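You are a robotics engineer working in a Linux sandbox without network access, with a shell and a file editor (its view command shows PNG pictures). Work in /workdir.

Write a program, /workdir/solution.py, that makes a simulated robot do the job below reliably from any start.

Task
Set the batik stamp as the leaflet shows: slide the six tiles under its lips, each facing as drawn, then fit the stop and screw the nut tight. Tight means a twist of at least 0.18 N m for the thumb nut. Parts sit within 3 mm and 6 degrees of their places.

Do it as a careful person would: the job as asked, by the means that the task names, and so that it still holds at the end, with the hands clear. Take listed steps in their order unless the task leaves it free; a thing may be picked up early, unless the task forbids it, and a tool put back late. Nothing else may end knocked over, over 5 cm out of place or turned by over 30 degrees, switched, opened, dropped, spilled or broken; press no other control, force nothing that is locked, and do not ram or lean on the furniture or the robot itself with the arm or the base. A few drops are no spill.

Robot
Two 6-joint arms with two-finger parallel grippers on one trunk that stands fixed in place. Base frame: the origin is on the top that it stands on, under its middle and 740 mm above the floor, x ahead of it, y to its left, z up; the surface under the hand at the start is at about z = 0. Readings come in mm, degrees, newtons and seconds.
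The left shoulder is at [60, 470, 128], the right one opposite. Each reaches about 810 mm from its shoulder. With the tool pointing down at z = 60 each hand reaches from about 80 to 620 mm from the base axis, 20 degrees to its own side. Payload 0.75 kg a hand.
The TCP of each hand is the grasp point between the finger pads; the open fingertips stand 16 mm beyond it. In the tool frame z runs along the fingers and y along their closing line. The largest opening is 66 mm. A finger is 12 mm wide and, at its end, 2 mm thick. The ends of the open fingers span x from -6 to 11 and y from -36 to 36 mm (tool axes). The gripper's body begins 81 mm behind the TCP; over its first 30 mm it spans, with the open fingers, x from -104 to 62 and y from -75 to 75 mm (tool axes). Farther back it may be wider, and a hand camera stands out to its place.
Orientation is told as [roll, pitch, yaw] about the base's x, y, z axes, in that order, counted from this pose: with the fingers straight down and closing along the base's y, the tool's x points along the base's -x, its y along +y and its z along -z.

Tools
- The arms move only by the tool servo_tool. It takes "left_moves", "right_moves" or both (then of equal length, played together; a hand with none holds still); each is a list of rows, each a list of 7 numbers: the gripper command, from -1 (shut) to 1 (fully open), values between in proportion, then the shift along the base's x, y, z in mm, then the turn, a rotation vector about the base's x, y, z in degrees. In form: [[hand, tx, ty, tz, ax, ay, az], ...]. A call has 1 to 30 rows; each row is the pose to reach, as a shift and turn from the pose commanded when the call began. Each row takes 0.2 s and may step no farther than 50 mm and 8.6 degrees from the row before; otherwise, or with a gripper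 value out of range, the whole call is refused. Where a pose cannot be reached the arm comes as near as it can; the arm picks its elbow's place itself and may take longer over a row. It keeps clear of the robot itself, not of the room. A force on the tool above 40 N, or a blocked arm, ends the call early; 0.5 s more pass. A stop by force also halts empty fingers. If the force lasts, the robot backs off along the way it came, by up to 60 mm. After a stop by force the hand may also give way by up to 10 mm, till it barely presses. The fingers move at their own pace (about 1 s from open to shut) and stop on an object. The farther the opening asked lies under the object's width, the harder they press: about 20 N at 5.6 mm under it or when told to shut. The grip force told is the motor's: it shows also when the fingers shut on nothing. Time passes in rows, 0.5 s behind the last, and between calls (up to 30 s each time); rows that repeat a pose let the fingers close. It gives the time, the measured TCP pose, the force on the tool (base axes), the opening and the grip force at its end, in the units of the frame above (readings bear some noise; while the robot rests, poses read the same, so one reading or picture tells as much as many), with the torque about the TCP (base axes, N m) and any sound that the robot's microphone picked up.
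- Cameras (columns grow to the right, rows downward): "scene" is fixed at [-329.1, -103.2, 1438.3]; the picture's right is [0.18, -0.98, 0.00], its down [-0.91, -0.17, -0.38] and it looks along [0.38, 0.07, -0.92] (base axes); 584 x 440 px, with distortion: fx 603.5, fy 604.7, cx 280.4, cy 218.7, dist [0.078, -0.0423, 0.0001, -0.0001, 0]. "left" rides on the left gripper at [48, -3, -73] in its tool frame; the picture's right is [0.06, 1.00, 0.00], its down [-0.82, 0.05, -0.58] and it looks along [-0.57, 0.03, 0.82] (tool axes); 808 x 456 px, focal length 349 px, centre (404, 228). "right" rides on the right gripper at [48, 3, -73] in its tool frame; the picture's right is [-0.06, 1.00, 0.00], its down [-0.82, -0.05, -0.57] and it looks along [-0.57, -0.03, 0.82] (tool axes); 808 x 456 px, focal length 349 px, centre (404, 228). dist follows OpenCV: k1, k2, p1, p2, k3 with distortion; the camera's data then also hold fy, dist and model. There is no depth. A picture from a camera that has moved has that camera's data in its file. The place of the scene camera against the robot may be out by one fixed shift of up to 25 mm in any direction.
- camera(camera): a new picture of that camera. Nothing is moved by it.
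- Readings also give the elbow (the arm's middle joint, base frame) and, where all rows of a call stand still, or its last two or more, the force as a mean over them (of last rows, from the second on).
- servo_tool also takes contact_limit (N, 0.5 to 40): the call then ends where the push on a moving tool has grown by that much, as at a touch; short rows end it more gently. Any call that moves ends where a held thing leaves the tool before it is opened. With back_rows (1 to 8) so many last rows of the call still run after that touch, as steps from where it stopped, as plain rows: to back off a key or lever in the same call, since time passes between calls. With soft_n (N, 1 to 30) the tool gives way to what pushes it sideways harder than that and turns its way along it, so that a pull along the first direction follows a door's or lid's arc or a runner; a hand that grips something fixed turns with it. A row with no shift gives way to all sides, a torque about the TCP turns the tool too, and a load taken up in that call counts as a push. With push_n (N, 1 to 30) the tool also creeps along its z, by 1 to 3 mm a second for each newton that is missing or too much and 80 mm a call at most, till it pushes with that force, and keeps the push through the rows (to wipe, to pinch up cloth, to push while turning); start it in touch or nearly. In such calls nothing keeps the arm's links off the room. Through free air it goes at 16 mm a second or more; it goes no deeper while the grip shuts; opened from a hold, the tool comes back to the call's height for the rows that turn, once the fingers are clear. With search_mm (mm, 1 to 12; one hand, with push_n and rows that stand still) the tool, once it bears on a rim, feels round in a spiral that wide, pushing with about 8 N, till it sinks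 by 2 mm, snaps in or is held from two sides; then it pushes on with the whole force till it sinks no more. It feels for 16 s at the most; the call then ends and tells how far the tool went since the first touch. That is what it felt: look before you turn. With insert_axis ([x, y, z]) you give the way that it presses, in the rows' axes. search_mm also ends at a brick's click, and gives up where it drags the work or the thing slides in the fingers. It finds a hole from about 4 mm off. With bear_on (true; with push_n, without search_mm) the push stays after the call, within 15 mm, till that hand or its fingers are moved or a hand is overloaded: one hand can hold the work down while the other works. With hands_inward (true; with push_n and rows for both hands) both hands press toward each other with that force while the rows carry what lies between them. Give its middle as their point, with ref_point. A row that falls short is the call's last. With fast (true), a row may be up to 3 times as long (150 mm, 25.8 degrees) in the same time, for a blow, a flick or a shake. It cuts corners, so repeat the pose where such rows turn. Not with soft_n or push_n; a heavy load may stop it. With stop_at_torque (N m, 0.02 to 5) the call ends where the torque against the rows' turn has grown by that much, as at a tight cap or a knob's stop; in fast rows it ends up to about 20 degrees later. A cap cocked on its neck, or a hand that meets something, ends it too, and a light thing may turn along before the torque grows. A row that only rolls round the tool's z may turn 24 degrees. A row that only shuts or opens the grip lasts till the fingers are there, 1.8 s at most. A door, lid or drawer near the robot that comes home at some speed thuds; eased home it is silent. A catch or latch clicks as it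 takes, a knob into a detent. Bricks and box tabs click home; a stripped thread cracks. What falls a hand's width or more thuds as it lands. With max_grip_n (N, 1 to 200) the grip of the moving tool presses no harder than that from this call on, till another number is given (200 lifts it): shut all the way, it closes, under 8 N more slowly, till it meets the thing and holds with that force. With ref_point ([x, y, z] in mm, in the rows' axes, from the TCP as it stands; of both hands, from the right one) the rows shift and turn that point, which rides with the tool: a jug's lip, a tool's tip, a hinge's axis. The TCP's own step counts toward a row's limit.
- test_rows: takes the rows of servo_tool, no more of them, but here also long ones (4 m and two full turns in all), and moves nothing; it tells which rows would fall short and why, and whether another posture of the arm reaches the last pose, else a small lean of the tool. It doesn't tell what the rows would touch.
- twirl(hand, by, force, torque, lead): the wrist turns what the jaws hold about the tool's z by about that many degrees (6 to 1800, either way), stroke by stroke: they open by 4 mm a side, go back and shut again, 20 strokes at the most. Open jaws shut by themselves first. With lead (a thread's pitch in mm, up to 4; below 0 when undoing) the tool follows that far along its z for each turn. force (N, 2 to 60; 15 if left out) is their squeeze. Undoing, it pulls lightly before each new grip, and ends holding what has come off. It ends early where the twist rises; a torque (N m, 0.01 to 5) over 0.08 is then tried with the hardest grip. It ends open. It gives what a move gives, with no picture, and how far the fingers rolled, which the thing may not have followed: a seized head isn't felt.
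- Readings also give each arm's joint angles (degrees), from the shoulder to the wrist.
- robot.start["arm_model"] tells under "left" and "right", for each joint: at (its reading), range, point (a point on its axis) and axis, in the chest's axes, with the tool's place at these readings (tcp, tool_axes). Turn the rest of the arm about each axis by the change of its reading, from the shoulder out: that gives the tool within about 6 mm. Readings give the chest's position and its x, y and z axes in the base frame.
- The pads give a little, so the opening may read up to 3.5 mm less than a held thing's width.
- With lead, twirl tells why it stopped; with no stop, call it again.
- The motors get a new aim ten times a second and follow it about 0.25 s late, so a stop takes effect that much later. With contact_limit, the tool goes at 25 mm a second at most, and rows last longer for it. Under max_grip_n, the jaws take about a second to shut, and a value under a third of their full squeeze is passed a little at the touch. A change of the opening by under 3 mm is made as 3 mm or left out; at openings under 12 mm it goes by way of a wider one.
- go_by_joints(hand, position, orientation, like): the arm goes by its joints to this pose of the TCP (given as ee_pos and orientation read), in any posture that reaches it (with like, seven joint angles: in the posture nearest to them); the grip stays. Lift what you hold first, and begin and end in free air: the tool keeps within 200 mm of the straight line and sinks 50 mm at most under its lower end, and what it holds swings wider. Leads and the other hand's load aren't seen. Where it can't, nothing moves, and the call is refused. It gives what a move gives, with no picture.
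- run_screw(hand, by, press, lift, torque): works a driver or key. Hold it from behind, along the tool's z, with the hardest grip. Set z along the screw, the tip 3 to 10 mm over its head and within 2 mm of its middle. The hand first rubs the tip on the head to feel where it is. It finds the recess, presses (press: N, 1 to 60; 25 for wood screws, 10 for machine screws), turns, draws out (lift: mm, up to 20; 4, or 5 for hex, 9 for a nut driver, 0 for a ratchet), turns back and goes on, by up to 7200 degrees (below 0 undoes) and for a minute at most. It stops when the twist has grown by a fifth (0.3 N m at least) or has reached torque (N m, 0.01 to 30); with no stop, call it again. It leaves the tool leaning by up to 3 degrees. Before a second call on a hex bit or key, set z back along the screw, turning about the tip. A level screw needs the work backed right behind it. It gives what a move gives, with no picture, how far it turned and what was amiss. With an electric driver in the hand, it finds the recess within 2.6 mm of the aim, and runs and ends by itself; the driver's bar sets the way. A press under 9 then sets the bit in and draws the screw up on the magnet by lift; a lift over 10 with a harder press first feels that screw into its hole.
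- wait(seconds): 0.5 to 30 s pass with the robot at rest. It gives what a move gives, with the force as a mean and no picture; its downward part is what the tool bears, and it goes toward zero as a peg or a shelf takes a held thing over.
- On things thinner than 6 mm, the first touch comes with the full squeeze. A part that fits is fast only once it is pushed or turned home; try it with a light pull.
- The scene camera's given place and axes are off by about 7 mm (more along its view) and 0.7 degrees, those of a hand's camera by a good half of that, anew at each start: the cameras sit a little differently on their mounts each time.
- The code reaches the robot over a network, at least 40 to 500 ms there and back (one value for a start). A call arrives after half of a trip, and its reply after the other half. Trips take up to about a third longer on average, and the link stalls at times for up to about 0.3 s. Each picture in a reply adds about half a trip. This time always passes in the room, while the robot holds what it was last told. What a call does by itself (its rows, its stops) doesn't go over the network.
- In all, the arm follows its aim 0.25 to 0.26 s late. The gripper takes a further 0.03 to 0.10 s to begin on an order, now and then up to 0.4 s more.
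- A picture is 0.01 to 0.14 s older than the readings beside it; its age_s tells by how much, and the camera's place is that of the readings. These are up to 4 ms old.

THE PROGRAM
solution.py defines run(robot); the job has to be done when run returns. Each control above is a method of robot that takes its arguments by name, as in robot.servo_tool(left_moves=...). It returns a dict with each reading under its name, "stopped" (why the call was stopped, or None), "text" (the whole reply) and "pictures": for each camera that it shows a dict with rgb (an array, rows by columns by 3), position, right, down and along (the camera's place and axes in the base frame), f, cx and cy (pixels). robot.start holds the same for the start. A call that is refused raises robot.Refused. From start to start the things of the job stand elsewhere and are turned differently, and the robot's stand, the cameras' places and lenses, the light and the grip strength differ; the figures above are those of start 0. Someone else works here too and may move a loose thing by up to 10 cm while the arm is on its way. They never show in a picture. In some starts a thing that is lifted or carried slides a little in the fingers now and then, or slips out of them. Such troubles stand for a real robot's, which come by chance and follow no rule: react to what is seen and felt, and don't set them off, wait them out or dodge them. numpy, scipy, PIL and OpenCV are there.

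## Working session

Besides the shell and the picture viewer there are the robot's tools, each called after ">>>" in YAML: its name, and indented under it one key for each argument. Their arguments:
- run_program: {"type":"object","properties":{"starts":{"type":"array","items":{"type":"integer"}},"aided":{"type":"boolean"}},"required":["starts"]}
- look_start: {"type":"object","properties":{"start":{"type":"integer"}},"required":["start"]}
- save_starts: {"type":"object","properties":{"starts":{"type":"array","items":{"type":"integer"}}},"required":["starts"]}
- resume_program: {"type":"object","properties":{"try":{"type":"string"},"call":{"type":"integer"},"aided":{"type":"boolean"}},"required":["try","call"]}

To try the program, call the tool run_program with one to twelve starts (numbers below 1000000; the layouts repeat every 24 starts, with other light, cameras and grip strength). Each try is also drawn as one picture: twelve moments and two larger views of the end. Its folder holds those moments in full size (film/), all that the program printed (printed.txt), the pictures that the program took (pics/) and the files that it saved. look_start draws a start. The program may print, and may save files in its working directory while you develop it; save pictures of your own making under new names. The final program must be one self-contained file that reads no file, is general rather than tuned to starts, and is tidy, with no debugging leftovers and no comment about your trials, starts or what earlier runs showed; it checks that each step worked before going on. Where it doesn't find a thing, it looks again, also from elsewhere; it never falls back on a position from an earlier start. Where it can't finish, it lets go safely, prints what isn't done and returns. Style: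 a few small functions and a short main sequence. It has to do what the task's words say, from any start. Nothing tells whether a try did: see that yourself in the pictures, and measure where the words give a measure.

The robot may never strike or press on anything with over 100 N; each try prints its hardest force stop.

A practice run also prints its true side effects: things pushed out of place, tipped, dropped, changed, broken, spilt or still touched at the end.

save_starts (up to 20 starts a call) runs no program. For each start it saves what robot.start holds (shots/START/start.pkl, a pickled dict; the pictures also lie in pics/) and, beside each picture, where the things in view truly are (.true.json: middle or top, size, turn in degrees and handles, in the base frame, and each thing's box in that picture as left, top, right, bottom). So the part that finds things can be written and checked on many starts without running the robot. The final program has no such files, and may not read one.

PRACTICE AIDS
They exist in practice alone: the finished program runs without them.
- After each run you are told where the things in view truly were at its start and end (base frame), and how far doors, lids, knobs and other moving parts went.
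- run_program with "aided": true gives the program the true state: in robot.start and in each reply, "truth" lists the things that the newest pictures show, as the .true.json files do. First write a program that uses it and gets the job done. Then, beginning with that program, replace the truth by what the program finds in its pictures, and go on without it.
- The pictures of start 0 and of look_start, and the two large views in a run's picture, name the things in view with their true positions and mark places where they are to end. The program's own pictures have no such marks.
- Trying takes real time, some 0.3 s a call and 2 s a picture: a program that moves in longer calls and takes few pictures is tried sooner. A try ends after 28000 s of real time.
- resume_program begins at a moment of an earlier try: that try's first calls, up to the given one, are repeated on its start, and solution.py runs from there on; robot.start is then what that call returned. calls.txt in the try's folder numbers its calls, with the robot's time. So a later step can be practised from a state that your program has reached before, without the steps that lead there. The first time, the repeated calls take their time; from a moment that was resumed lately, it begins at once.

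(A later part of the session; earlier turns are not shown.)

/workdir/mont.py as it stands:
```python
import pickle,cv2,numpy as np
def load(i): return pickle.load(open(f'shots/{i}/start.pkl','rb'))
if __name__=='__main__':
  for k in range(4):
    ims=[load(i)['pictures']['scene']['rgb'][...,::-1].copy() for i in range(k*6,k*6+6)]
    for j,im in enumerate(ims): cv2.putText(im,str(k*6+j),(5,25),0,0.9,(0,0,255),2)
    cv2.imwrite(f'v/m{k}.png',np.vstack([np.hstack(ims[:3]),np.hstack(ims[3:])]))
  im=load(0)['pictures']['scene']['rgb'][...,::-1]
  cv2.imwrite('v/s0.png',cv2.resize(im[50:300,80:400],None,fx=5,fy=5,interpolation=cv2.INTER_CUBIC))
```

>>> run_program:
  starts: [180,181,182,183,184,185,186,187,188,189,190,191]

```text
start 180: the program ran to its end; ended at 787 s after 463 calls; force stops 0; side effects: none; picture: runs/039_start180/film.png
truly, at the start (base frame, mm): shoot tile middle [88.0, 323.0, 15.0], turned -2.0 degrees; flower tile middle [157.0, -324.0, 15.0], turned -28.0 degrees; fish tile middle [262.0, 154.0, 15.0], turned -94.0 degrees; fish tile middle [22.0, -230.0, 15.0], turned -83.0 degrees; flower tile middle [25.0, 216.0, 15.0], turned 95.0 degrees; shoot tile middle [277.0, 256.0, 15.0], turned 141.0 degrees; end stop middle [287.0, -436.0, 5.0], turned -175.0 degrees; thumb nut middle [58.0, -170.0, 7.0], turned 40.0 degrees; leaflet middle [348.0, -109.0, 133.0], turned -102.0 degrees; stamp back middle [140.0, 0.0, 49.0], turned -90.0 degrees
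truly, at the end (base frame, mm): shoot tile middle [139.0, -49.0, 81.0], turned 90.0 degrees; flower tile middle [140.0, 72.0, 81.0], turned -90.0 degrees; fish tile middle [140.0, 12.0, 81.0], turned 90.0 degrees; fish tile middle [140.0, 42.0, 81.0], turned -90.0 degrees; flower tile middle [139.0, -18.0, 81.0], turned 90.0 degrees; shoot tile middle [140.0, 102.0, 81.0], turned -90.0 degrees; end stop middle [139.0, -93.0, 71.0], turned -90.0 degrees; thumb nut middle [140.0, -105.0, 82.0], turned 47.0 degrees; leaflet middle [348.0, -109.0, 133.0], turned -102.0 degrees

start 181: the program ran to its end; ended at 1188 s after 582 calls; force stops 0; side effects: none; picture: runs/039_start181/film.png
truly, at the start (base frame, mm): shoot tile middle [72.0, 72.0, 15.0], turned -97.0 degrees; flower tile middle [196.0, -406.0, 15.0], turned -163.0 degrees; fish tile middle [179.0, 219.0, 15.0], turned -170.0 degrees; fish tile middle [247.0, -297.0, 15.0], turned 151.0 degrees; flower tile middle [162.0, 84.0, 15.0], turned 79.0 degrees; shoot tile middle [240.0, -59.0, 15.0], turned 6.0 degrees; end stop middle [34.0, -244.0, 5.0], turned 112.0 degrees; thumb nut middle [238.0, -130.0, 7.0], turned 116.0 degrees; leaflet middle [396.0, -84.0, 133.0], turned -91.0 degrees; stamp back middle [140.0, -100.0, 49.0], turned -90.0 degrees
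truly, at the end (base frame, mm): shoot tile middle [140.0, -148.0, 81.0], turned 90.0 degrees; flower tile middle [140.0, -28.0, 81.0], turned -90.0 degrees; fish tile middle [140.0, -88.0, 81.0], turned 90.0 degrees; fish tile middle [140.0, -58.0, 81.0], turned -90.0 degrees; flower tile middle [140.0, -118.0, 81.0], turned 90.0 degrees; shoot tile middle [140.0, 2.0, 81.0], turned -90.0 degrees; end stop middle [140.0, -193.0, 71.0], turned -90.0 degrees; thumb nut middle [140.0, -205.0, 82.0], turned 51.0 degrees; stamp back middle [140.0, -100.0, 49.0], turned -90.0 degrees; leaflet middle [396.0, -84.0, 133.0], turned -91.0 degrees
Trouble in fit_stop: the right arm did not get there (stopped in row 7 (right hand): the held thing left the tool; the commanded pose is now the measured one)

start 182: the program ran to its end; ended at 994 s after 521 calls; force stops 0; side effects: none; picture: runs/039_start182/film.png
truly, at the start (base frame, mm): shoot tile middle [75.0, 233.0, 15.0], turned 14.0 degrees; flower tile middle [191.0, -266.0, 15.0], turned -145.0 degrees; fish tile middle [274.0, 81.0, 15.0], turned -143.0 degrees; fish tile middle [282.0, -32.0, 15.0], turned -157.0 degrees; flower tile middle [144.0, 337.0, 15.0], turned -142.0 degrees; shoot tile middle [56.0, 80.0, 15.0], turned 103.0 degrees; end stop middle [84.0, -223.0, 5.0], turned 79.0 degrees; thumb nut middle [153.0, -168.0, 7.0], turned 58.0 degrees
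truly, at the end (base frame, mm): shoot tile middle [140.0, -48.0, 81.0], turned 90.0 degrees; flower tile middle [140.0, 72.0, 81.0], turned -90.0 degrees; fish tile middle [140.0, 42.0, 81.0], turned -90.0 degrees; fish tile middle [139.0, 12.0, 81.0], turned 90.0 degrees; flower tile middle [140.0, -18.0, 81.0], turned -90.0 degrees; shoot tile middle [140.0, 102.0, 81.0], turned -90.0 degrees; end stop middle [140.0, -92.0, 71.0], turned -89.0 degrees; thumb nut middle [140.0, -105.0, 82.0], turned 47.0 degrees

start 183: the program ran to its end; ended at 1425 s after 671 calls; force stops 0; side effects: none; picture: runs/039_start183/film.png
truly, at the start (base frame, mm): shoot tile middle [247.0, 56.0, 15.0], turned 30.0 degrees; flower tile middle [167.0, -165.0, 15.0], turned -86.0 degrees; fish tile middle [197.0, 310.0, 15.0], turned -56.0 degrees; fish tile middle [13.0, -290.0, 15.0], turned 116.0 degrees; flower tile middle [116.0, 331.0, 15.0], turned -123.0 degrees; shoot tile middle [188.0, 243.0, 15.0], turned 114.0 degrees; end stop middle [55.0, -180.0, 5.0], turned -73.0 degrees; thumb nut middle [178.0, -271.0, 7.0], turned 58.0 degrees
truly, at the end (base frame, mm): shoot tile middle [140.0, 102.0, 81.0], turned -90.0 degrees; flower tile middle [140.0, 72.0, 81.0], turned -90.0 degrees; fish tile middle [140.0, 12.0, 81.0], turned 90.0 degrees; fish tile middle [140.0, 42.0, 81.0], turned -90.0 degrees; flower tile middle [140.0, -18.0, 81.0], turned 90.0 degrees; shoot tile middle [140.0, -48.0, 81.0], turned 90.0 degrees; end stop middle [141.0, -93.0, 71.0], turned -90.0 degrees; thumb nut middle [140.0, -105.0, 82.0], turned 52.0 degrees
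Trouble in fit_stop: the right arm did not get there (stopped in row 6 (right hand): the held thing left the tool; the commanded pose is now the measured one)

start 184: the program ran to its end; ended at 828 s after 460 calls; force stops 0; side effects: none; picture: runs/039_start184/film.png
truly, at the start (base frame, mm): shoot tile middle [91.0, 134.0, 15.0], turned 108.0 degrees; flower tile middle [96.0, -282.0, 15.0], turned -66.0 degrees; fish tile middle [163.0, 303.0, 15.0], turned 165.0 degrees; fish tile middle [223.0, -168.0, 15.0], turned 166.0 degrees; flower tile middle [217.0, 212.0, 15.0], turned -128.0 degrees; shoot tile middle [221.0, -6.0, 15.0], turned -29.0 degrees; end stop middle [272.0, -250.0, 5.0], turned -96.0 degrees; thumb nut middle [-47.0, -138.0, 7.0], turned 24.0 degrees; leaflet middle [421.0, -26.0, 133.0], turned -87.0 degrees; stamp back middle [140.0, -100.0, 49.0], turned -90.0 degrees
truly, at the end (base frame, mm): shoot tile middle [140.0, -148.0, 81.0], turned 90.0 degrees; flower tile middle [140.0, -28.0, 81.0], turned -90.0 degrees; fish tile middle [140.0, -88.0, 81.0], turned 90.0 degrees; fish tile middle [140.0, -58.0, 81.0], turned -90.0 degrees; flower tile middle [140.0, -118.0, 81.0], turned -90.0 degrees; shoot tile middle [140.0, 2.0, 81.0], turned -90.0 degrees; end stop middle [140.0, -192.0, 71.0], turned -90.0 degrees; thumb nut middle [140.0, -205.0, 82.0], turned -42.0 degrees; stamp back middle [140.0, -100.0, 49.0], turned -90.0 degrees

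start 185: the program ran to its end; ended at 945 s after 491 calls; force stops 0; side effects: none; picture: runs/039_start185/film.png
truly, at the start (base frame, mm): shoot tile middle [159.0, 173.0, 15.0], turned 169.0 degrees; flower tile middle [48.0, -95.0, 15.0], turned -21.0 degrees; fish tile middle [218.0, 48.0, 15.0], turned -78.0 degrees; fish tile middle [171.0, -313.0, 15.0], turned 127.0 degrees; flower tile middle [155.0, 320.0, 15.0], turned -94.0 degrees; shoot tile middle [-19.0, 235.0, 15.0], turned -134.0 degrees; end stop middle [17.0, -193.0, 5.0], turned 173.0 degrees; thumb nut middle [148.0, -214.0, 7.0], turned -173.0 degrees
truly, at the end (base frame, mm): shoot tile middle [140.0, 102.0, 81.0], turned -91.0 degrees; flower tile middle [140.0, 72.0, 81.0], turned 89.0 degrees; fish tile middle [140.0, 12.0, 81.0], turned 89.0 degrees; fish tile middle [140.0, 42.0, 81.0], turned -91.0 degrees; flower tile middle [140.0, -18.0, 81.0], turned -91.0 degrees; shoot tile middle [140.0, -48.0, 81.0], turned 89.0 degrees; end stop middle [140.0, -92.0, 71.0], turned -90.0 degrees; thumb nut middle [140.0, -105.0, 82.0], turned -163.0 degrees

start 186: the program ran to its end; ended at 839 s after 509 calls; force stops 0; side effects: none; picture: runs/039_start186/film.png
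truly, at the start (base frame, mm): shoot tile middle [37.0, 223.0, 15.0], turned 122.0 degrees; flower tile middle [126.0, -85.0, 15.0], turned 8.0 degrees; fish tile middle [40.0, 140.0, 15.0], turned 65.0 degrees; fish tile middle [161.0, -177.0, 15.0], turned -113.0 degrees; flower tile middle [263.0, 31.0, 15.0], turned 9.0 degrees; shoot tile middle [165.0, 347.0, 15.0], turned -165.0 degrees; end stop middle [78.0, -216.0, 5.0], turned 136.0 degrees; thumb nut middle [-7.0, -191.0, 7.0], turned -5.0 degrees; stamp back middle [140.0, 100.0, 49.0], turned -90.0 degrees; leaflet middle [441.0, 116.0, 133.0], turned -85.0 degrees
truly, at the end (base frame, mm): shoot tile middle [140.0, 202.0, 81.0], turned -90.0 degrees; flower tile middle [140.0, 172.0, 81.0], turned 90.0 degrees; fish tile middle [140.0, 112.0, 81.0], turned 90.0 degrees; fish tile middle [140.0, 142.0, 81.0], turned -90.0 degrees; flower tile middle [140.0, 82.0, 81.0], turned 90.0 degrees; shoot tile middle [140.0, 52.0, 81.0], turned 90.0 degrees; end stop middle [141.0, 7.0, 71.0], turned -90.0 degrees; thumb nut middle [140.0, -5.0, 82.0], turned -37.0 degrees; stamp back middle [140.0, 100.0, 49.0], turned -90.0 degrees
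Trouble in screw_nut: the right arm did not get there (stopped in row 1 (right hand): the held thing left the tool; the commanded pose is now the measured one)

start 187: the program ran to its end; ended at 760 s after 454 calls; force stops 0; side effects: none; picture: runs/039_start187/film.png
truly, at the start (base frame, mm): shoot tile middle [110.0, 207.0, 15.0], turned -69.0 degrees; flower tile middle [19.0, -95.0, 15.0], turned 125.0 degrees; fish tile middle [39.0, 190.0, 15.0], turned 112.0 degrees; flower tile middle [221.0, 377.0, 15.0], turned -22.0 degrees; shoot tile middle [242.0, 80.0, 15.0], turned -91.0 degrees; end stop middle [105.0, -197.0, 5.0], turned -26.0 degrees; thumb nut middle [201.0, -309.0, 7.0], turned -99.0 degrees
truly, at the end (base frame, mm): shoot tile middle [140.0, -48.0, 81.0], turned 90.0 degrees; flower tile middle [140.0, 72.0, 81.0], turned -90.0 degrees; fish tile middle [140.0, 12.0, 81.0], turned 90.0 degrees; fish tile middle [140.0, 42.0, 81.0], turned -90.0 degrees; flower tile middle [140.0, -18.0, 81.0], turned -90.0 degrees; shoot tile middle [140.0, 102.0, 81.0], turned -90.0 degrees; end stop middle [141.0, -92.0, 71.0], turned -90.0 degrees; thumb nut middle [140.0, -105.0, 82.0], turned -64.0 degrees

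start 188: the program ran to its end; ended at 929 s after 486 calls; force stops 0; side effects: none; picture: runs/039_start188/film.png
truly, at the start (base frame, mm): shoot tile middle [211.0, 168.0, 15.0], turned 132.0 degrees; flower tile middle [199.0, -303.0, 15.0], turned -110.0 degrees; fish tile middle [-3.0, 313.0, 15.0], turned -10.0 degrees; fish tile middle [269.0, -70.0, 15.0], turned -166.0 degrees; flower tile middle [99.0, 209.0, 15.0], turned -156.0 degrees; shoot tile middle [80.0, 327.0, 15.0], turned -110.0 degrees; end stop middle [248.0, -187.0, 5.0], turned -129.0 degrees; thumb nut middle [11.0, -237.0, 7.0], turned -3.0 degrees
truly, at the end (base frame, mm): shoot tile middle [140.0, 102.0, 81.0], turned -90.0 degrees; flower tile middle [140.0, 72.0, 81.0], turned -90.0 degrees; fish tile middle [140.0, 12.0, 81.0], turned 90.0 degrees; fish tile middle [140.0, 42.0, 81.0], turned -90.0 degrees; flower tile middle [140.0, -18.0, 81.0], turned -90.0 degrees; shoot tile middle [140.0, -48.0, 81.0], turned 90.0 degrees; end stop middle [140.0, -93.0, 71.0], turned -90.0 degrees; thumb nut middle [140.0, -105.0, 82.0], turned -39.0 degrees

start 189: the program ran to its end; ended at 859 s after 516 calls; force stops 0; side effects: none; picture: runs/039_start189/film.png
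truly, at the start (base frame, mm): shoot tile middle [220.0, 190.0, 15.0], turned 156.0 degrees; flower tile middle [346.0, -198.0, 15.0], turned -115.0 degrees; fish tile middle [44.0, 223.0, 15.0], turned 63.0 degrees; fish tile middle [119.0, -314.0, 15.0], turned -130.0 degrees; flower tile middle [118.0, 173.0, 15.0], turned 18.0 degrees; shoot tile middle [34.0, 135.0, 15.0], turned 14.0 degrees; end stop middle [125.0, -197.0, 5.0], turned -139.0 degrees; thumb nut middle [239.0, -4.0, 7.0], turned 48.0 degrees; leaflet middle [419.0, 82.0, 133.0], turned -98.0 degrees
truly, at the end (base frame, mm): shoot tile middle [140.0, -48.0, 81.0], turned 90.0 degrees; flower tile middle [139.0, 72.0, 81.0], turned 90.0 degrees; fish tile middle [140.0, 12.0, 81.0], turned 90.0 degrees; fish tile middle [140.0, 42.0, 81.0], turned -90.0 degrees; flower tile middle [140.0, -18.0, 81.0], turned -90.0 degrees; shoot tile middle [140.0, 102.0, 81.0], turned -90.0 degrees; end stop middle [140.0, -94.0, 71.0], turned -89.0 degrees; thumb nut middle [140.0, -105.0, 82.0], turned 82.0 degrees

start 190: the program ran to its end; ended at 1001 s after 502 calls; force stops 0; side effects: none; picture: runs/039_start190/film.png
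truly, at the start (base frame, mm): shoot tile middle [238.0, 18.0, 15.0], turned -42.0 degrees; flower tile middle [164.0, -301.0, 15.0], turned -76.0 degrees; fish tile middle [160.0, 286.0, 15.0], turned 37.0 degrees; fish tile middle [2.0, -284.0, 15.0], turned 31.0 degrees; flower tile middle [259.0, 192.0, 15.0], turned 143.0 degrees; shoot tile middle [267.0, 276.0, 15.0], turned -72.0 degrees; end stop middle [221.0, -117.0, 5.0], turned 122.0 degrees; thumb nut middle [35.0, -185.0, 7.0], turned 40.0 degrees; leaflet middle [401.0, -98.0, 133.0], turned -93.0 degrees; stamp back middle [140.0, 0.0, 49.0], turned -90.0 degrees
truly, at the end (base frame, mm): shoot tile middle [140.0, 102.0, 81.0], turned -90.0 degrees; flower tile middle [140.0, 72.0, 81.0], turned -90.0 degrees; fish tile middle [139.0, 12.0, 81.0], turned 90.0 degrees; fish tile middle [140.0, 42.0, 81.0], turned -90.0 degrees; flower tile middle [140.0, -18.0, 81.0], turned 90.0 degrees; shoot tile middle [140.0, -48.0, 81.0], turned 90.0 degrees; end stop middle [139.0, -94.0, 71.0], turned -90.0 degrees; thumb nut middle [140.0, -105.0, 82.0], turned 22.0 degrees; leaflet middle [401.0, -98.0, 133.0], turned -93.0 degrees
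Trouble in set_tile: the stamp was not seen from close by

start 191: the program ran to its end; ended at 893 s after 466 calls; force stops 0; side effects: none; picture: runs/039_start191/film.png
truly, at the start (base frame, mm): shoot tile middle [222.0, -72.0, 15.0], turned -124.0 degrees; flower tile middle [254.0, -211.0, 15.0], turned 172.0 degrees; fish tile middle [-7.0, 264.0, 15.0], turned 77.0 degrees; fish tile middle [46.0, -198.0, 15.0], turned -122.0 degrees; flower tile middle [231.0, 14.0, 15.0], turned 147.0 degrees; shoot tile middle [208.0, 114.0, 15.0], turned 79.0 degrees; end stop middle [62.0, -318.0, 5.0], turned 43.0 degrees; thumb nut middle [230.0, -343.0, 7.0], turned -18.0 degrees; leaflet middle [444.0, -108.0, 133.0], turned -73.0 degrees; stamp back middle [140.0, -100.0, 49.0], turned -90.0 degrees
truly, at the end (base frame, mm): shoot tile middle [140.0, 2.0, 81.0], turned -90.0 degrees; flower tile middle [140.0, -28.0, 81.0], turned -90.0 degrees; fish tile middle [140.0, -88.0, 81.0], turned 90.0 degrees; fish tile middle [140.0, -58.0, 81.0], turned -90.0 degrees; flower tile middle [140.0, -118.0, 81.0], turned 90.0 degrees; shoot tile middle [140.0, -148.0, 81.0], turned 90.0 degrees; end stop middle [140.0, -193.0, 71.0], turned -90.0 degrees; thumb nut middle [140.0, -205.0, 82.0], turned 21.0 degrees; stamp back middle [140.0, -100.0, 49.0], turned -90.0 degrees
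```

>>> run_program:
  starts: [192,193,194,195,196,197,198,199,200,201,202,203]

```text
start 192: the program ran to its end; ended at 992 s after 514 calls; force stops 0; side effects: none; picture: runs/040_start192/film.png
truly, at the start (base frame, mm): shoot tile middle [65.0, 247.0, 15.0], turned -8.0 degrees; flower tile middle [240.0, 226.0, 15.0], turned -4.0 degrees; fish tile middle [290.0, 484.0, 15.0], turned 5.0 degrees; fish tile middle [128.0, -95.0, 15.0], turned 3.0 degrees; flower tile middle [203.0, 298.0, 15.0], turned 169.0 degrees; shoot tile middle [107.0, 317.0, 15.0], turned -168.0 degrees; end stop middle [359.0, -185.0, 5.0], turned -108.0 degrees; thumb nut middle [274.0, 50.0, 7.0], turned -84.0 degrees; leaflet middle [423.0, 192.0, 133.0], turned -84.0 degrees; stamp back middle [140.0, 100.0, 49.0], turned -90.0 degrees
truly, at the end (base frame, mm): shoot tile middle [139.0, 202.0, 81.0], turned -90.0 degrees; flower tile middle [140.0, 172.0, 81.0], turned -90.0 degrees; fish tile middle [140.0, 112.0, 81.0], turned 90.0 degrees; fish tile middle [140.0, 142.0, 81.0], turned -90.0 degrees; flower tile middle [140.0, 82.0, 81.0], turned 90.0 degrees; shoot tile middle [140.0, 52.0, 81.0], turned 90.0 degrees; end stop middle [140.0, 6.0, 71.0], turned -90.0 degrees; thumb nut middle [140.0, -5.0, 82.0], turned -70.0 degrees; leaflet middle [423.0, 192.0, 133.0], turned -84.0 degrees; stamp back middle [140.0, 100.0, 49.0], turned -90.0 degrees

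start 193: the program ran to its end; ended at 952 s after 544 calls; force stops 0; side effects: none; picture: runs/040_start193/film.png
truly, at the start (base frame, mm): shoot tile middle [235.0, -65.0, 15.0], turned -3.0 degrees; flower tile middle [44.0, -175.0, 15.0], turned 35.0 degrees; fish tile middle [205.0, 114.0, 15.0], turned 74.0 degrees; fish tile middle [240.0, -172.0, 15.0], turned -93.0 degrees; flower tile middle [183.0, 264.0, 15.0], turned -146.0 degrees; shoot tile middle [339.0, 185.0, 15.0], turned -48.0 degrees; end stop middle [354.0, -401.0, 5.0], turned -134.0 degrees; thumb nut middle [259.0, -338.0, 7.0], turned 62.0 degrees; leaflet middle [400.0, -100.0, 133.0], turned -92.0 degrees; stamp back middle [140.0, -100.0, 49.0], turned -90.0 degrees
truly, at the end (base frame, mm): shoot tile middle [140.0, 2.0, 81.0], turned -90.0 degrees; flower tile middle [139.0, -28.0, 81.0], turned 90.0 degrees; fish tile middle [140.0, -88.0, 81.0], turned 90.0 degrees; fish tile middle [139.0, -58.0, 81.0], turned -90.0 degrees; flower tile middle [140.0, -118.0, 81.0], turned -90.0 degrees; shoot tile middle [140.0, -148.0, 81.0], turned 90.0 degrees; end stop middle [140.0, -194.0, 71.0], turned -90.0 degrees; thumb nut middle [140.0, -205.0, 82.0], turned 79.0 degrees; stamp back middle [140.0, -100.0, 49.0], turned -90.0 degrees; leaflet middle [400.0, -100.0, 133.0], turned -92.0 degrees
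Trouble in set_tile: the right arm did not get there (stopped in row 5 (right hand): the held thing left the tool; the commanded pose is now the measured one)

start 194: the program ran to its end; ended at 1087 s after 619 calls; force stops 0; side effects: none; picture: runs/040_start194/film.png
truly, at the start (base frame, mm): shoot tile middle [479.0, -56.0, 15.0], turned -144.0 degrees; flower tile middle [477.0, 297.0, 15.0], turned 166.0 degrees; fish tile middle [356.0, -127.0, 15.0], turned -157.0 degrees; fish tile middle [202.0, 369.0, 15.0], turned 108.0 degrees; flower tile middle [550.0, -190.0, 15.0], turned -121.0 degrees; shoot tile middle [516.0, -122.0, 15.0], turned -128.0 degrees; end stop middle [477.0, 175.0, 5.0], turned -20.0 degrees; thumb nut middle [352.0, 457.0, 7.0], turned 87.0 degrees; stamp back middle [360.0, 100.0, 49.0], turned 90.0 degrees; leaflet middle [174.0, 6.0, 133.0], turned 86.0 degrees
truly, at the end (base frame, mm): shoot tile middle [359.0, -2.0, 81.0], turned 90.0 degrees; flower tile middle [359.0, 28.0, 81.0], turned 90.0 degrees; fish tile middle [359.0, 88.0, 81.0], turned -90.0 degrees; fish tile middle [359.0, 58.0, 81.0], turned 90.0 degrees; flower tile middle [359.0, 118.0, 81.0], turned -90.0 degrees; shoot tile middle [359.0, 149.0, 81.0], turned -90.0 degrees; end stop middle [359.0, 193.0, 71.0], turned 90.0 degrees; thumb nut middle [360.0, 205.0, 82.0], turned -9.0 degrees
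Trouble in set_tile: the fish tile is not in the fingers as it was
Trouble in set_tile: the right arm did not get there (stopped in row 7 (right hand): the held thing left the tool; the commanded pose is now the measured one)

start 195: the program ran to its end; ended at 818 s after 488 calls; force stops 0; side effects: none; picture: runs/040_start195/film.png
truly, at the start (base frame, mm): shoot tile middle [225.0, 336.0, 15.0], turned 15.0 degrees; flower tile middle [279.0, -211.0, 15.0], turned 9.0 degrees; fish tile middle [53.0, 162.0, 15.0], turned 156.0 degrees; fish tile middle [104.0, -112.0, 15.0], turned 42.0 degrees; flower tile middle [98.0, 270.0, 15.0], turned 20.0 degrees; shoot tile middle [221.0, 209.0, 15.0], turned 169.0 degrees; end stop middle [257.0, 39.0, 5.0], turned -62.0 degrees; thumb nut middle [188.0, -98.0, 7.0], turned -30.0 degrees; leaflet middle [421.0, 112.0, 133.0], turned -94.0 degrees; stamp back middle [140.0, 100.0, 49.0], turned -90.0 degrees
truly, at the end (base frame, mm): shoot tile middle [140.0, 52.0, 81.0], turned 90.0 degrees; flower tile middle [139.0, 172.0, 81.0], turned 90.0 degrees; fish tile middle [140.0, 112.0, 81.0], turned 90.0 degrees; fish tile middle [139.0, 142.0, 81.0], turned -90.0 degrees; flower tile middle [140.0, 82.0, 81.0], turned 90.0 degrees; shoot tile middle [139.0, 202.0, 81.0], turned -90.0 degrees; end stop middle [140.0, 6.0, 71.0], turned -89.0 degrees; thumb nut middle [140.0, -5.0, 82.0], turned -9.0 degrees; stamp back middle [140.0, 100.0, 49.0], turned -90.0 degrees; leaflet middle [421.0, 112.0, 133.0], turned -94.0 degrees

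start 196: the program ran to its end; ended at 836 s after 529 calls; force stops 0; side effects: none; picture: runs/040_start196/film.png
truly, at the start (base frame, mm): shoot tile middle [260.0, -259.0, 15.0], turned -124.0 degrees; flower tile middle [262.0, 193.0, 15.0], turned -84.0 degrees; fish tile middle [288.0, -402.0, 15.0], turned 28.0 degrees; fish tile middle [-2.0, 268.0, 15.0], turned 51.0 degrees; flower tile middle [121.0, -227.0, 15.0], turned -66.0 degrees; shoot tile middle [-19.0, -163.0, 15.0], turned -1.0 degrees; end stop middle [9.0, 139.0, 5.0], turned -30.0 degrees; thumb nut middle [201.0, 340.0, 7.0], turned -146.0 degrees
truly, at the end (base frame, mm): shoot tile middle [110.0, -2.0, 81.0], turned -90.0 degrees; flower tile middle [110.0, -122.0, 81.0], turned -90.0 degrees; fish tile middle [110.0, -62.0, 81.0], turned -90.0 degrees; fish tile middle [110.0, -92.0, 81.0], turned 90.0 degrees; flower tile middle [110.0, -32.0, 81.0], turned -90.0 degrees; shoot tile middle [110.0, -152.0, 81.0], turned 90.0 degrees; end stop middle [110.0, 42.0, 71.0], turned 90.0 degrees; thumb nut middle [110.0, 55.0, 82.0], turned 173.0 degrees

start 197: the program ran to its end; ended at 900 s after 458 calls; force stops 0; side effects: none; picture: runs/040_start197/film.png
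truly, at the start (base frame, mm): shoot tile middle [132.0, 163.0, 15.0], turned 64.0 degrees; flower tile middle [10.0, -146.0, 15.0], turned -166.0 degrees; fish tile middle [287.0, -103.0, 15.0], turned -51.0 degrees; fish tile middle [285.0, -230.0, 15.0], turned 160.0 degrees; flower tile middle [96.0, 103.0, 15.0], turned 60.0 degrees; shoot tile middle [-34.0, 152.0, 15.0], turned 157.0 degrees; end stop middle [32.0, -320.0, 5.0], turned 68.0 degrees; thumb nut middle [68.0, -160.0, 7.0], turned 23.0 degrees; stamp back middle [140.0, -100.0, 49.0], turned -90.0 degrees; leaflet middle [444.0, -149.0, 133.0], turned -85.0 degrees
truly, at the end (base frame, mm): shoot tile middle [140.0, -148.0, 81.0], turned 90.0 degrees; flower tile middle [140.0, -28.0, 81.0], turned -90.0 degrees; fish tile middle [140.0, -88.0, 81.0], turned 90.0 degrees; fish tile middle [140.0, -58.0, 81.0], turned -90.0 degrees; flower tile middle [140.0, -118.0, 81.0], turned 90.0 degrees; shoot tile middle [140.0, 2.0, 81.0], turned -90.0 degrees; end stop middle [140.0, -194.0, 71.0], turned -89.0 degrees; thumb nut middle [140.0, -205.0, 82.0], turned 107.0 degrees; stamp back middle [140.0, -100.0, 49.0], turned -90.0 degrees; leaflet middle [444.0, -149.0, 133.0], turned -85.0 degrees

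start 198: the program ran to its end; ended at 1026 s after 536 calls; force stops 0; side effects: none; picture: runs/040_start198/film.png
truly, at the start (base frame, mm): shoot tile middle [213.0, -3.0, 15.0], turned -35.0 degrees; flower tile middle [192.0, -403.0, 15.0], turned 66.0 degrees; fish tile middle [109.0, 119.0, 15.0], turned -104.0 degrees; fish tile middle [108.0, -307.0, 15.0], turned 44.0 degrees; flower tile middle [193.0, 143.0, 15.0], turned -109.0 degrees; shoot tile middle [230.0, 223.0, 15.0], turned 7.0 degrees; end stop middle [23.0, -317.0, 5.0], turned 159.0 degrees; thumb nut middle [80.0, -215.0, 7.0], turned -55.0 degrees; leaflet middle [426.0, -133.0, 133.0], turned -91.0 degrees; stamp back middle [140.0, -50.0, 49.0], turned -90.0 degrees
truly, at the end (base frame, mm): shoot tile middle [140.0, 52.0, 81.0], turned -90.0 degrees; flower tile middle [140.0, 22.0, 81.0], turned 90.0 degrees; fish tile middle [141.0, -39.0, 81.0], turned 90.0 degrees; fish tile middle [141.0, -8.0, 81.0], turned -90.0 degrees; flower tile middle [140.0, -69.0, 81.0], turned -90.0 degrees; shoot tile middle [141.0, -99.0, 81.0], turned 90.0 degrees; end stop middle [140.0, -143.0, 71.0], turned -90.0 degrees; thumb nut middle [140.0, -155.0, 82.0], turned -41.0 degrees; leaflet middle [426.0, -133.0, 133.0], turned -91.0 degrees
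Trouble in screw_nut: the right arm did not get there (stopped in row 1 (right hand): the held thing left the tool; the commanded pose is now the measured one)

start 199: the program ran to its end; ended at 1062 s after 519 calls; force stops 0; side effects: none; picture: runs/040_start199/film.png
truly, at the start (base frame, mm): shoot tile middle [244.0, 337.0, 15.0], turned 104.0 degrees; flower tile middle [265.0, -231.0, 15.0], turned -159.0 degrees; fish tile middle [216.0, 77.0, 15.0], turned 156.0 degrees; fish tile middle [49.0, -180.0, 15.0], turned -72.0 degrees; flower tile middle [18.0, 241.0, 15.0], turned 126.0 degrees; shoot tile middle [-19.0, 178.0, 15.0], turned 154.0 degrees; end stop middle [156.0, -350.0, 5.0], turned 148.0 degrees; thumb nut middle [131.0, -190.0, 7.0], turned 88.0 degrees; leaflet middle [427.0, 56.0, 133.0], turned -87.0 degrees; stamp back middle [140.0, 0.0, 49.0], turned -90.0 degrees
truly, at the end (base frame, mm): shoot tile middle [140.0, -48.0, 81.0], turned 90.0 degrees; flower tile middle [139.0, 72.0, 81.0], turned -90.0 degrees; fish tile middle [140.0, 12.0, 81.0], turned 90.0 degrees; fish tile middle [139.0, 42.0, 81.0], turned -90.0 degrees; flower tile middle [140.0, -18.0, 81.0], turned 90.0 degrees; shoot tile middle [140.0, 102.0, 81.0], turned -90.0 degrees; end stop middle [140.0, -93.0, 71.0], turned -90.0 degrees; thumb nut middle [140.0, -105.0, 82.0], turned 82.0 degrees
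Trouble in set_tile: the right arm did not get there (stopped in row 6 (right hand): the held thing left the tool; the commanded pose is now the measured one)

start 200: the program ran to its end; ended at 930 s after 490 calls; force stops 0; side effects: none; picture: runs/040_start200/film.png
truly, at the start (base frame, mm): shoot tile middle [274.0, 132.0, 15.0], turned -89.0 degrees; flower tile middle [22.0, -306.0, 15.0], turned -167.0 degrees; fish tile middle [11.0, 235.0, 15.0], turned -58.0 degrees; fish tile middle [150.0, -115.0, 15.0], turned -118.0 degrees; flower tile middle [109.0, 297.0, 15.0], turned 74.0 degrees; shoot tile middle [192.0, 271.0, 15.0], turned -76.0 degrees; end stop middle [141.0, -225.0, 5.0], turned -125.0 degrees; thumb nut middle [240.0, -80.0, 7.0], turned -133.0 degrees; leaflet middle [446.0, 104.0, 133.0], turned -82.0 degrees; stamp back middle [140.0, 100.0, 49.0], turned -90.0 degrees
truly, at the end (base frame, mm): shoot tile middle [140.0, 202.0, 81.0], turned -90.0 degrees; flower tile middle [139.0, 172.0, 81.0], turned -90.0 degrees; fish tile middle [140.0, 112.0, 81.0], turned 90.0 degrees; fish tile middle [139.0, 142.0, 81.0], turned -90.0 degrees; flower tile middle [140.0, 82.0, 81.0], turned 90.0 degrees; shoot tile middle [140.0, 52.0, 81.0], turned 90.0 degrees; end stop middle [140.0, 8.0, 71.0], turned -90.0 degrees; thumb nut middle [140.0, -5.0, 82.0], turned -129.0 degrees; stamp back middle [140.0, 100.0, 49.0], turned -90.0 degrees

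start 201: the program ran to its end; ended at 871 s after 489 calls; force stops 0; side effects: none; picture: runs/040_start201/film.png
truly, at the start (base frame, mm): shoot tile middle [99.0, 271.0, 15.0], turned 29.0 degrees; flower tile middle [220.0, -143.0, 15.0], turned -104.0 degrees; fish tile middle [99.0, 144.0, 15.0], turned -156.0 degrees; fish tile middle [248.0, -300.0, 15.0], turned -44.0 degrees; flower tile middle [259.0, 47.0, 15.0], turned -68.0 degrees; shoot tile middle [30.0, 174.0, 15.0], turned -142.0 degrees; end stop middle [233.0, -69.0, 5.0], turned -84.0 degrees; thumb nut middle [86.0, -294.0, 7.0], turned -20.0 degrees; leaflet middle [419.0, -54.0, 133.0], turned -95.0 degrees; stamp back middle [140.0, -100.0, 49.0], turned -90.0 degrees
truly, at the end (base frame, mm): shoot tile middle [140.0, -148.0, 81.0], turned 90.0 degrees; flower tile middle [140.0, -28.0, 81.0], turned -90.0 degrees; fish tile middle [140.0, -88.0, 81.0], turned 90.0 degrees; fish tile middle [140.0, -58.0, 81.0], turned -90.0 degrees; flower tile middle [140.0, -118.0, 81.0], turned -90.0 degrees; shoot tile middle [140.0, 2.0, 81.0], turned -90.0 degrees; end stop middle [139.0, -193.0, 71.0], turned -90.0 degrees; thumb nut middle [140.0, -205.0, 82.0], turned -5.0 degrees; stamp back middle [140.0, -100.0, 49.0], turned -90.0 degrees
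Trouble in set_tile: the right arm did not get there (stopped in row 7 (right hand): the held thing left the tool; the commanded pose is now the measured one)

start 202: the program ran to its end; ended at 831 s after 496 calls; force stops 0; side effects: none; picture: runs/040_start202/film.png
truly, at the start (base frame, mm): shoot tile middle [151.0, 212.0, 15.0], turned -138.0 degrees; flower tile middle [218.0, -257.0, 15.0], turned 116.0 degrees; fish tile middle [217.0, -9.0, 15.0], turned 63.0 degrees; fish tile middle [233.0, -180.0, 15.0], turned 8.0 degrees; flower tile middle [138.0, 303.0, 15.0], turned 1.0 degrees; shoot tile middle [223.0, 118.0, 15.0], turned -85.0 degrees; end stop middle [410.0, -379.0, 5.0], turned -175.0 degrees; thumb nut middle [46.0, -302.0, 7.0], turned -44.0 degrees; leaflet middle [441.0, -79.0, 133.0], turned -81.0 degrees; stamp back middle [140.0, -100.0, 49.0], turned -90.0 degrees
truly, at the end (base frame, mm): shoot tile middle [140.0, -148.0, 81.0], turned 90.0 degrees; flower tile middle [140.0, -28.0, 81.0], turned 90.0 degrees; fish tile middle [140.0, -88.0, 81.0], turned 90.0 degrees; fish tile middle [140.0, -58.0, 81.0], turned -90.0 degrees; flower tile middle [140.0, -118.0, 81.0], turned 90.0 degrees; shoot tile middle [140.0, 2.0, 81.0], turned -90.0 degrees; end stop middle [139.0, -194.0, 71.0], turned -90.0 degrees; thumb nut middle [140.0, -205.0, 82.0], turned -40.0 degrees; stamp back middle [140.0, -100.0, 49.0], turned -90.0 degrees

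start 203: the program ran to its end; ended at 1121 s after 533 calls; force stops 0; side effects: none; picture: runs/040_start203/film.png
truly, at the start (base frame, mm): shoot tile middle [224.0, -74.0, 15.0], turned 108.0 degrees; flower tile middle [200.0, -327.0, 15.0], turned -64.0 degrees; fish tile middle [178.0, 324.0, 15.0], turned -13.0 degrees; fish tile middle [195.0, -249.0, 15.0], turned 4.0 degrees; flower tile middle [130.0, 172.0, 15.0], turned 58.0 degrees; shoot tile middle [254.0, 142.0, 15.0], turned 4.0 degrees; end stop middle [276.0, -225.0, 5.0], turned 95.0 degrees; thumb nut middle [-7.0, -315.0, 7.0], turned 24.0 degrees; leaflet middle [413.0, 24.0, 133.0], turned -91.0 degrees; stamp back middle [140.0, 0.0, 49.0], turned -90.0 degrees
truly, at the end (base frame, mm): shoot tile middle [139.0, 102.0, 81.0], turned -90.0 degrees; flower tile middle [139.0, 72.0, 81.0], turned -90.0 degrees; fish tile middle [139.0, 12.0, 81.0], turned 90.0 degrees; fish tile middle [139.0, 42.0, 81.0], turned -90.0 degrees; flower tile middle [140.0, -18.0, 81.0], turned 90.0 degrees; shoot tile middle [139.0, -48.0, 81.0], turned 90.0 degrees; end stop middle [139.0, -93.0, 71.0], turned -90.0 degrees; thumb nut middle [140.0, -105.0, 82.0], turned 20.0 degrees
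Trouble in set_tile: the stamp was not seen from close by
```

View /workdir/runs/039_start183/film.png

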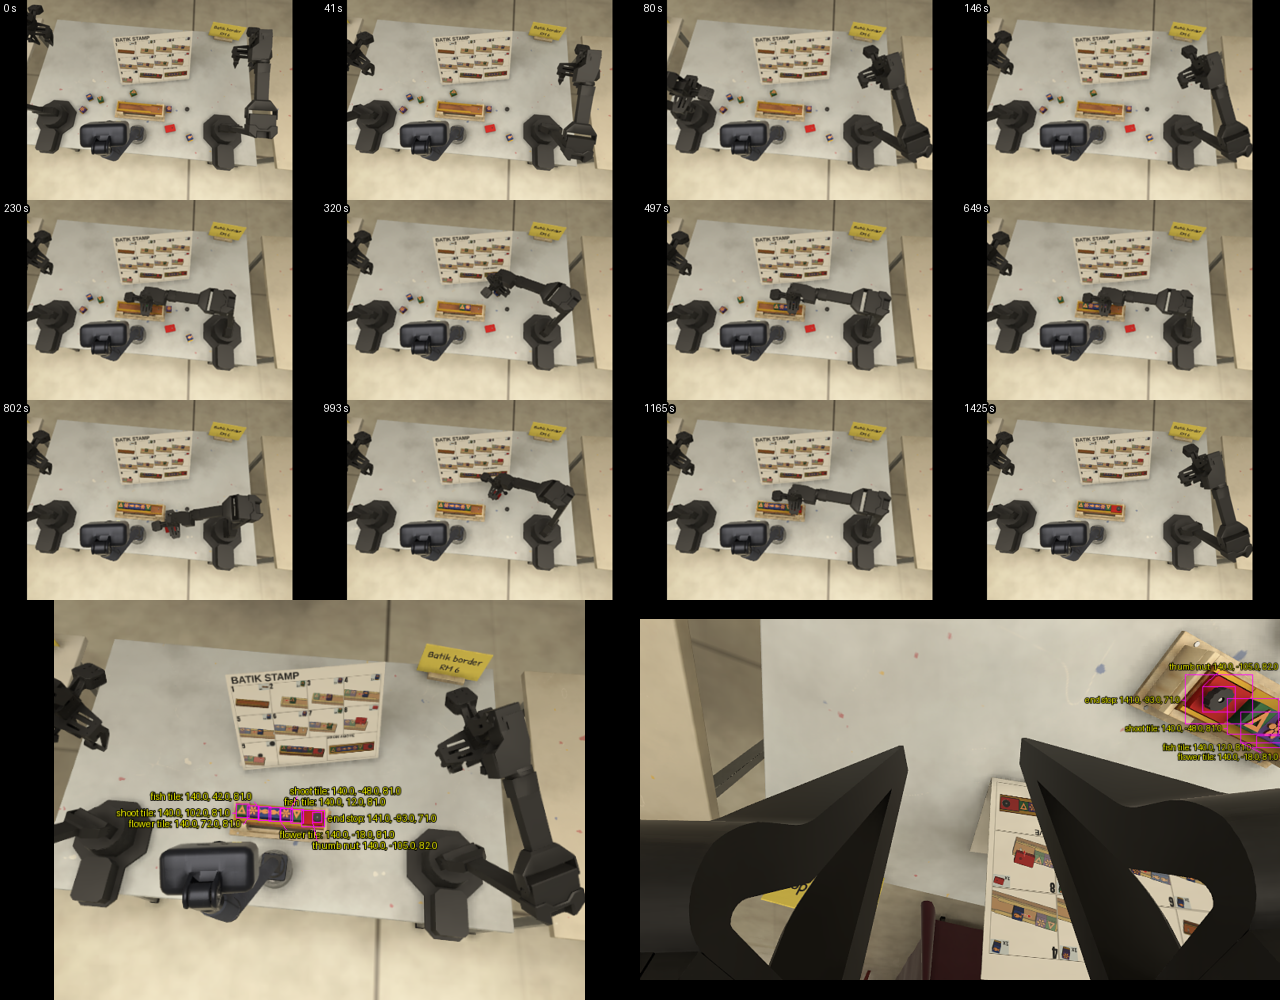

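```bash
cd /workdir && md5sum solution.py old/solution_039.py && cat old/leafs.py; ls shots | wc -l; ls shots | head -40 | tr '\n' ' '; ls v | head -40; grep -n "#" solution.py | cut -c1-150; cat runs/039_*/printed.txt runs/040_*/printed.txt | grep -c "Not done"
```

```text
8203c3d7d44df077d396c8372433551d  solution.py
8203c3d7d44df077d396c8372433551d  old/solution_039.py
import pickle,cv2,numpy as np,json
from mont import load
def proj(p,P):
    R=np.array([p['right'],p['down'],p['along']]); q=(np.asarray(P,float)-p['position'])@R.T
    x=q[...,:2]/q[...,2:]
    if 'dist' in p:
        r2=(x**2).sum(-1,keepdims=True); x=x*(1+p['dist'][0]*r2+p['dist'][1]*r2**2)
    return x*[p['f'],p.get('fy',p['f'])]+[p['cx'],p['cy']]
out=[]
for i in range(24):
    s=load(i); T={}
    for c in ('scene','left','right'):
      for x in json.load(open(f'shots/{i}/pics/000_{c}.true.json'))['things']: T[x['name']]=x
    if 'leaflet' not in T: continue
    L=T['leaflet']; a=np.radians(L['yaw']); ex=np.array([np.cos(a),np.sin(a),0]); ey=np.array([-np.sin(a),np.cos(a),0])
    c=np.array(L['centre']); c[2]=0
    u,v=np.meshgrid(np.linspace(-130,220,700),np.linspace(110,-10,240))
    up=(ey*96+[0,0,265]); up/=np.linalg.norm(up)
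    P=c-ey*96+u[...,None]*ex+v[...,None]*up
    m=proj(s['pictures']['scene'],P).astype('f4')
    im=cv2.remap(s['pictures']['scene']['rgb'][...,::-1].copy(),m[...,0],m[...,1],cv2.INTER_CUBIC)
    cv2.putText(im,str(i),(5,25),0,0.9,(0,0,255),2); out.append(cv2.resize(im,None,fx=.8,fy=.8))
while len(out)%3: out.append(out[0]*0)
cv2.imwrite('v/b.png',np.vstack([np.hstack(out[k:k+3]) for k in range(0,len(out),3)]))
24
0 1 10 11 12 13 14 15 16 17 18 19 2 20 21 22 23 3 4 5 6 7 8 9 a.png
b.png
b0.png
b1.png
m0.png
m1.png
m155.png
m2.png
m3.png
nuts.pkl
p0.png
p1.png
p10.png
p11.png
p12.png
p13.png
p14.png
p15.png
p16.png
p17.png
p18.png
p19.png
p2.png
p20.png
p21.png
p22.png
p23.png
p24.png
p25.png
p26.png
p27.png
p28.png
p29.png
p3.png
p30.png
p31.png
p32.png
p33.png
p34.png
p35.png
15:# Heights over the table and places along the stamp, from its middle toward the stud.
19:TABLE = np.array([[-100, -590], [620, 590]])    # the corners of the robot's work area
29:# ---------------------------------------------------------------- poses and kinematics
108:# ---------------------------------------------------------------- models of the things
111:# Weights of red, green and blue that are larger on the thing than next to it.
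213:    colour: tuple                   # hue, its range, least saturation, greatest value; none for black
214:    alike: int = 360                # the turn after which it is the same again
215:    half: tuple = (15, 20, 14.5)    # half sizes
216:    width: float = 30               # between the fingers
217:    grip_at: float = 12             # height of the fingertips over its foot
242:# The leaflet's design from the closed end on: each tile with its turn against the stamp, whose
243:# x runs toward the stud. A fish looks along its own x, a shoot points along its own y.
279:# ---------------------------------------------------------------- pictures
465:# ---------------------------------------------------------------- the arms
467:# By friction a joint moves only once its aim leads it by about this many degrees.
469:STRIDE = 32    # mm in a row
470:# The sets of joints for a small correction, those that move most finely first.
626:# ---------------------------------------------------------------- what stands on the table
632:    vague: float = 300          # about the distance from which it was seen
633:    upright: bool = True        # if not, it has fallen over toward the pose's x
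644:        # A Kalman filter's state: each arm's joint offsets, then the stamp's x, y and yaw.
648:        self.leaflet = shift(z=-1000)    # no obstacle until it is found
741:# ---------------------------------------------------------------- planning
743:HOVER, SPARE, RELAY = 42, 15, 35    # height before a grasp, spare opening, effort of a regrasp
792:    in_stamp = abs(pose[2, 3] - FLOOR) < 12    # there the fingers come close to the rails by design
872:    last_resort = 0 if part.upright else 4 * RELAY    # a fallen part, taken by its top and its foot
940:# ---------------------------------------------------------------- looking
942:SWEEPS = ((150, -5), (320, 10), (240, -20))    # how far out the hand swings, and from which bearing on
1197:# ---------------------------------------------------------------- the job
1201:LEAD_IN, NOD = 4.5, 5.5    # a part enters its place so far above it, and is lowered from so much higher
1203:# Twists as read, in N m: the 0.18 asked for plus the joint's friction and noise, and that with a margin.
0
```

View /workdir/runs/040_start196/film.png

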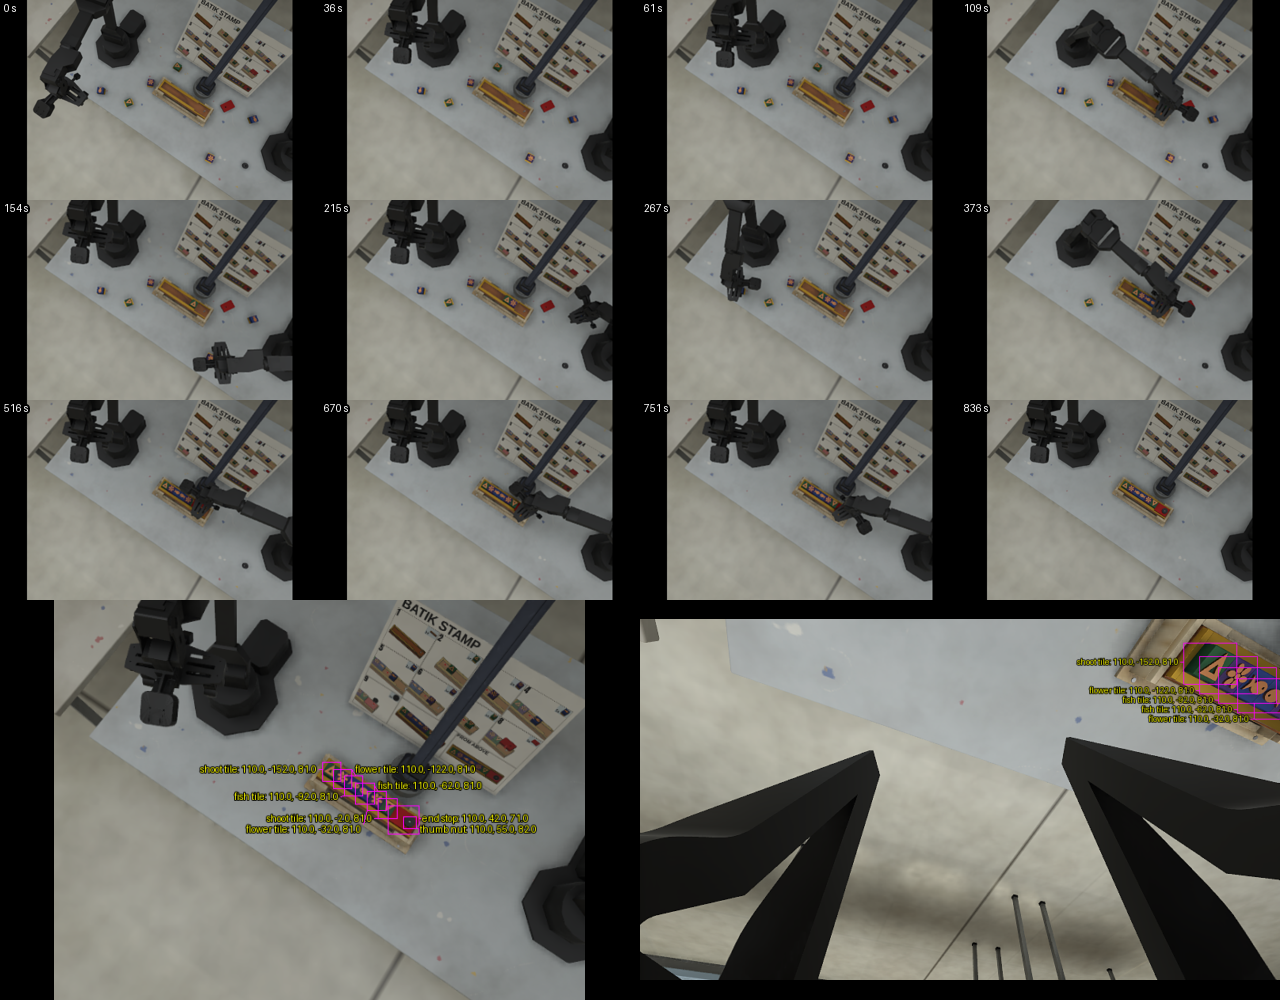

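```bash
cd /workdir && cat lib.py | head -40; ls runs/040_start196/pics | head -30; cat runs/040_start196/pics/$(ls runs/040_start196/pics | grep json | head -3 | tail -1)
```

```text
import glob,pickle,json
exec(''.join(open(f).read() for f in sorted(glob.glob('/workdir/src/[a-y]_*.py'))))
np.set_printoptions(precision=2,suppress=True,linewidth=200,sign=' ',floatmode='fixed')
def rd(r,h):
    T=shift(*r[h+'_ee_pos']); T[:3,:3]=Rotation.from_euler('xyz',r[h+'_orientation'],degrees=True).as_matrix(); return T@DOWN
def draw(v,shape,M,im=None,sc=1,col=(0,255,0),blockers=()):
    if im is None: im=cv2.resize(np.clip(v.rgb[...,::-1],0,255).astype('u1'),None,fx=sc,fy=sc,interpolation=cv2.INTER_CUBIC)
    for u in v.pixels(apply(M,shape.points[v.in_sight(shape,M,blockers)])): cv2.circle(im,tuple(np.rint((u+.5)*sc-.5).astype(int).tolist()),1 if sc>1 else 0,col,-1)
    return im
def shot(run,n):
    p=dict(pickle.load(open(f'/workdir/runs/{run}/shots.pkl','rb'))[n]); p['rgb']=cv2.imread(f'/workdir/runs/{run}/c{n:03d}.png')[...,::-1]; return View(p)
def fits(run,n=None,name=None): return [f for f in pickle.load(open(f'/workdir/runs/{run}/fits.pkl','rb')) if n in(None,f[0]) and name in(None,f[1])]
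class _R:
    def __init__(s): s.start=pickle.load(open('/workdir/shots/0/start.pkl','rb'))
def bench_at(run,k):
    f=f'/workdir/runs/{run}/ckpt{k}.pkl'
    index,calls,d,arms=pickle.load(open(f,'rb')); b=Bench(_R())
    b.state[:]=d.pop('state'); b.parts=[Part(KINDS[p[0]],*p[1:]) for p in d.pop('parts')]; vars(b).update(d)
    for a,s in zip(b.arms,arms): vars(a).update(s); a.kind=None if a.kind is None else KINDS[a.kind]
    return b
000_left.json
000_left.png
000_right.json
000_right.png
000_scene.json
000_scene.png
005_left.json
005_left.png
010_right.json
010_right.png
013_right.json
013_right.png
014_scene.json
014_scene.png
017_right.json
017_right.png
023_left.json
023_left.png
028_left.json
028_left.png
031_left.json
031_left.png
035_left.json
035_left.png
038_left.json
038_left.png
042_left.json
042_left.png
047_right.json
047_right.png
{"position": [379.5, -33.9, 1136.4], "right": [-0.5498, 0.8353, 0.0], "down": [0.8184, 0.5386, -0.2003], "along": [-0.1674, -0.1101, -0.9797], "f": 530.5, "cx": 280.4, "cy": 218.7, "fy": 531.6, "dist": [0.078, -0.0423, 0.0001, -0.0001, 0], "model": "radial", "age_s": 0.107}
```

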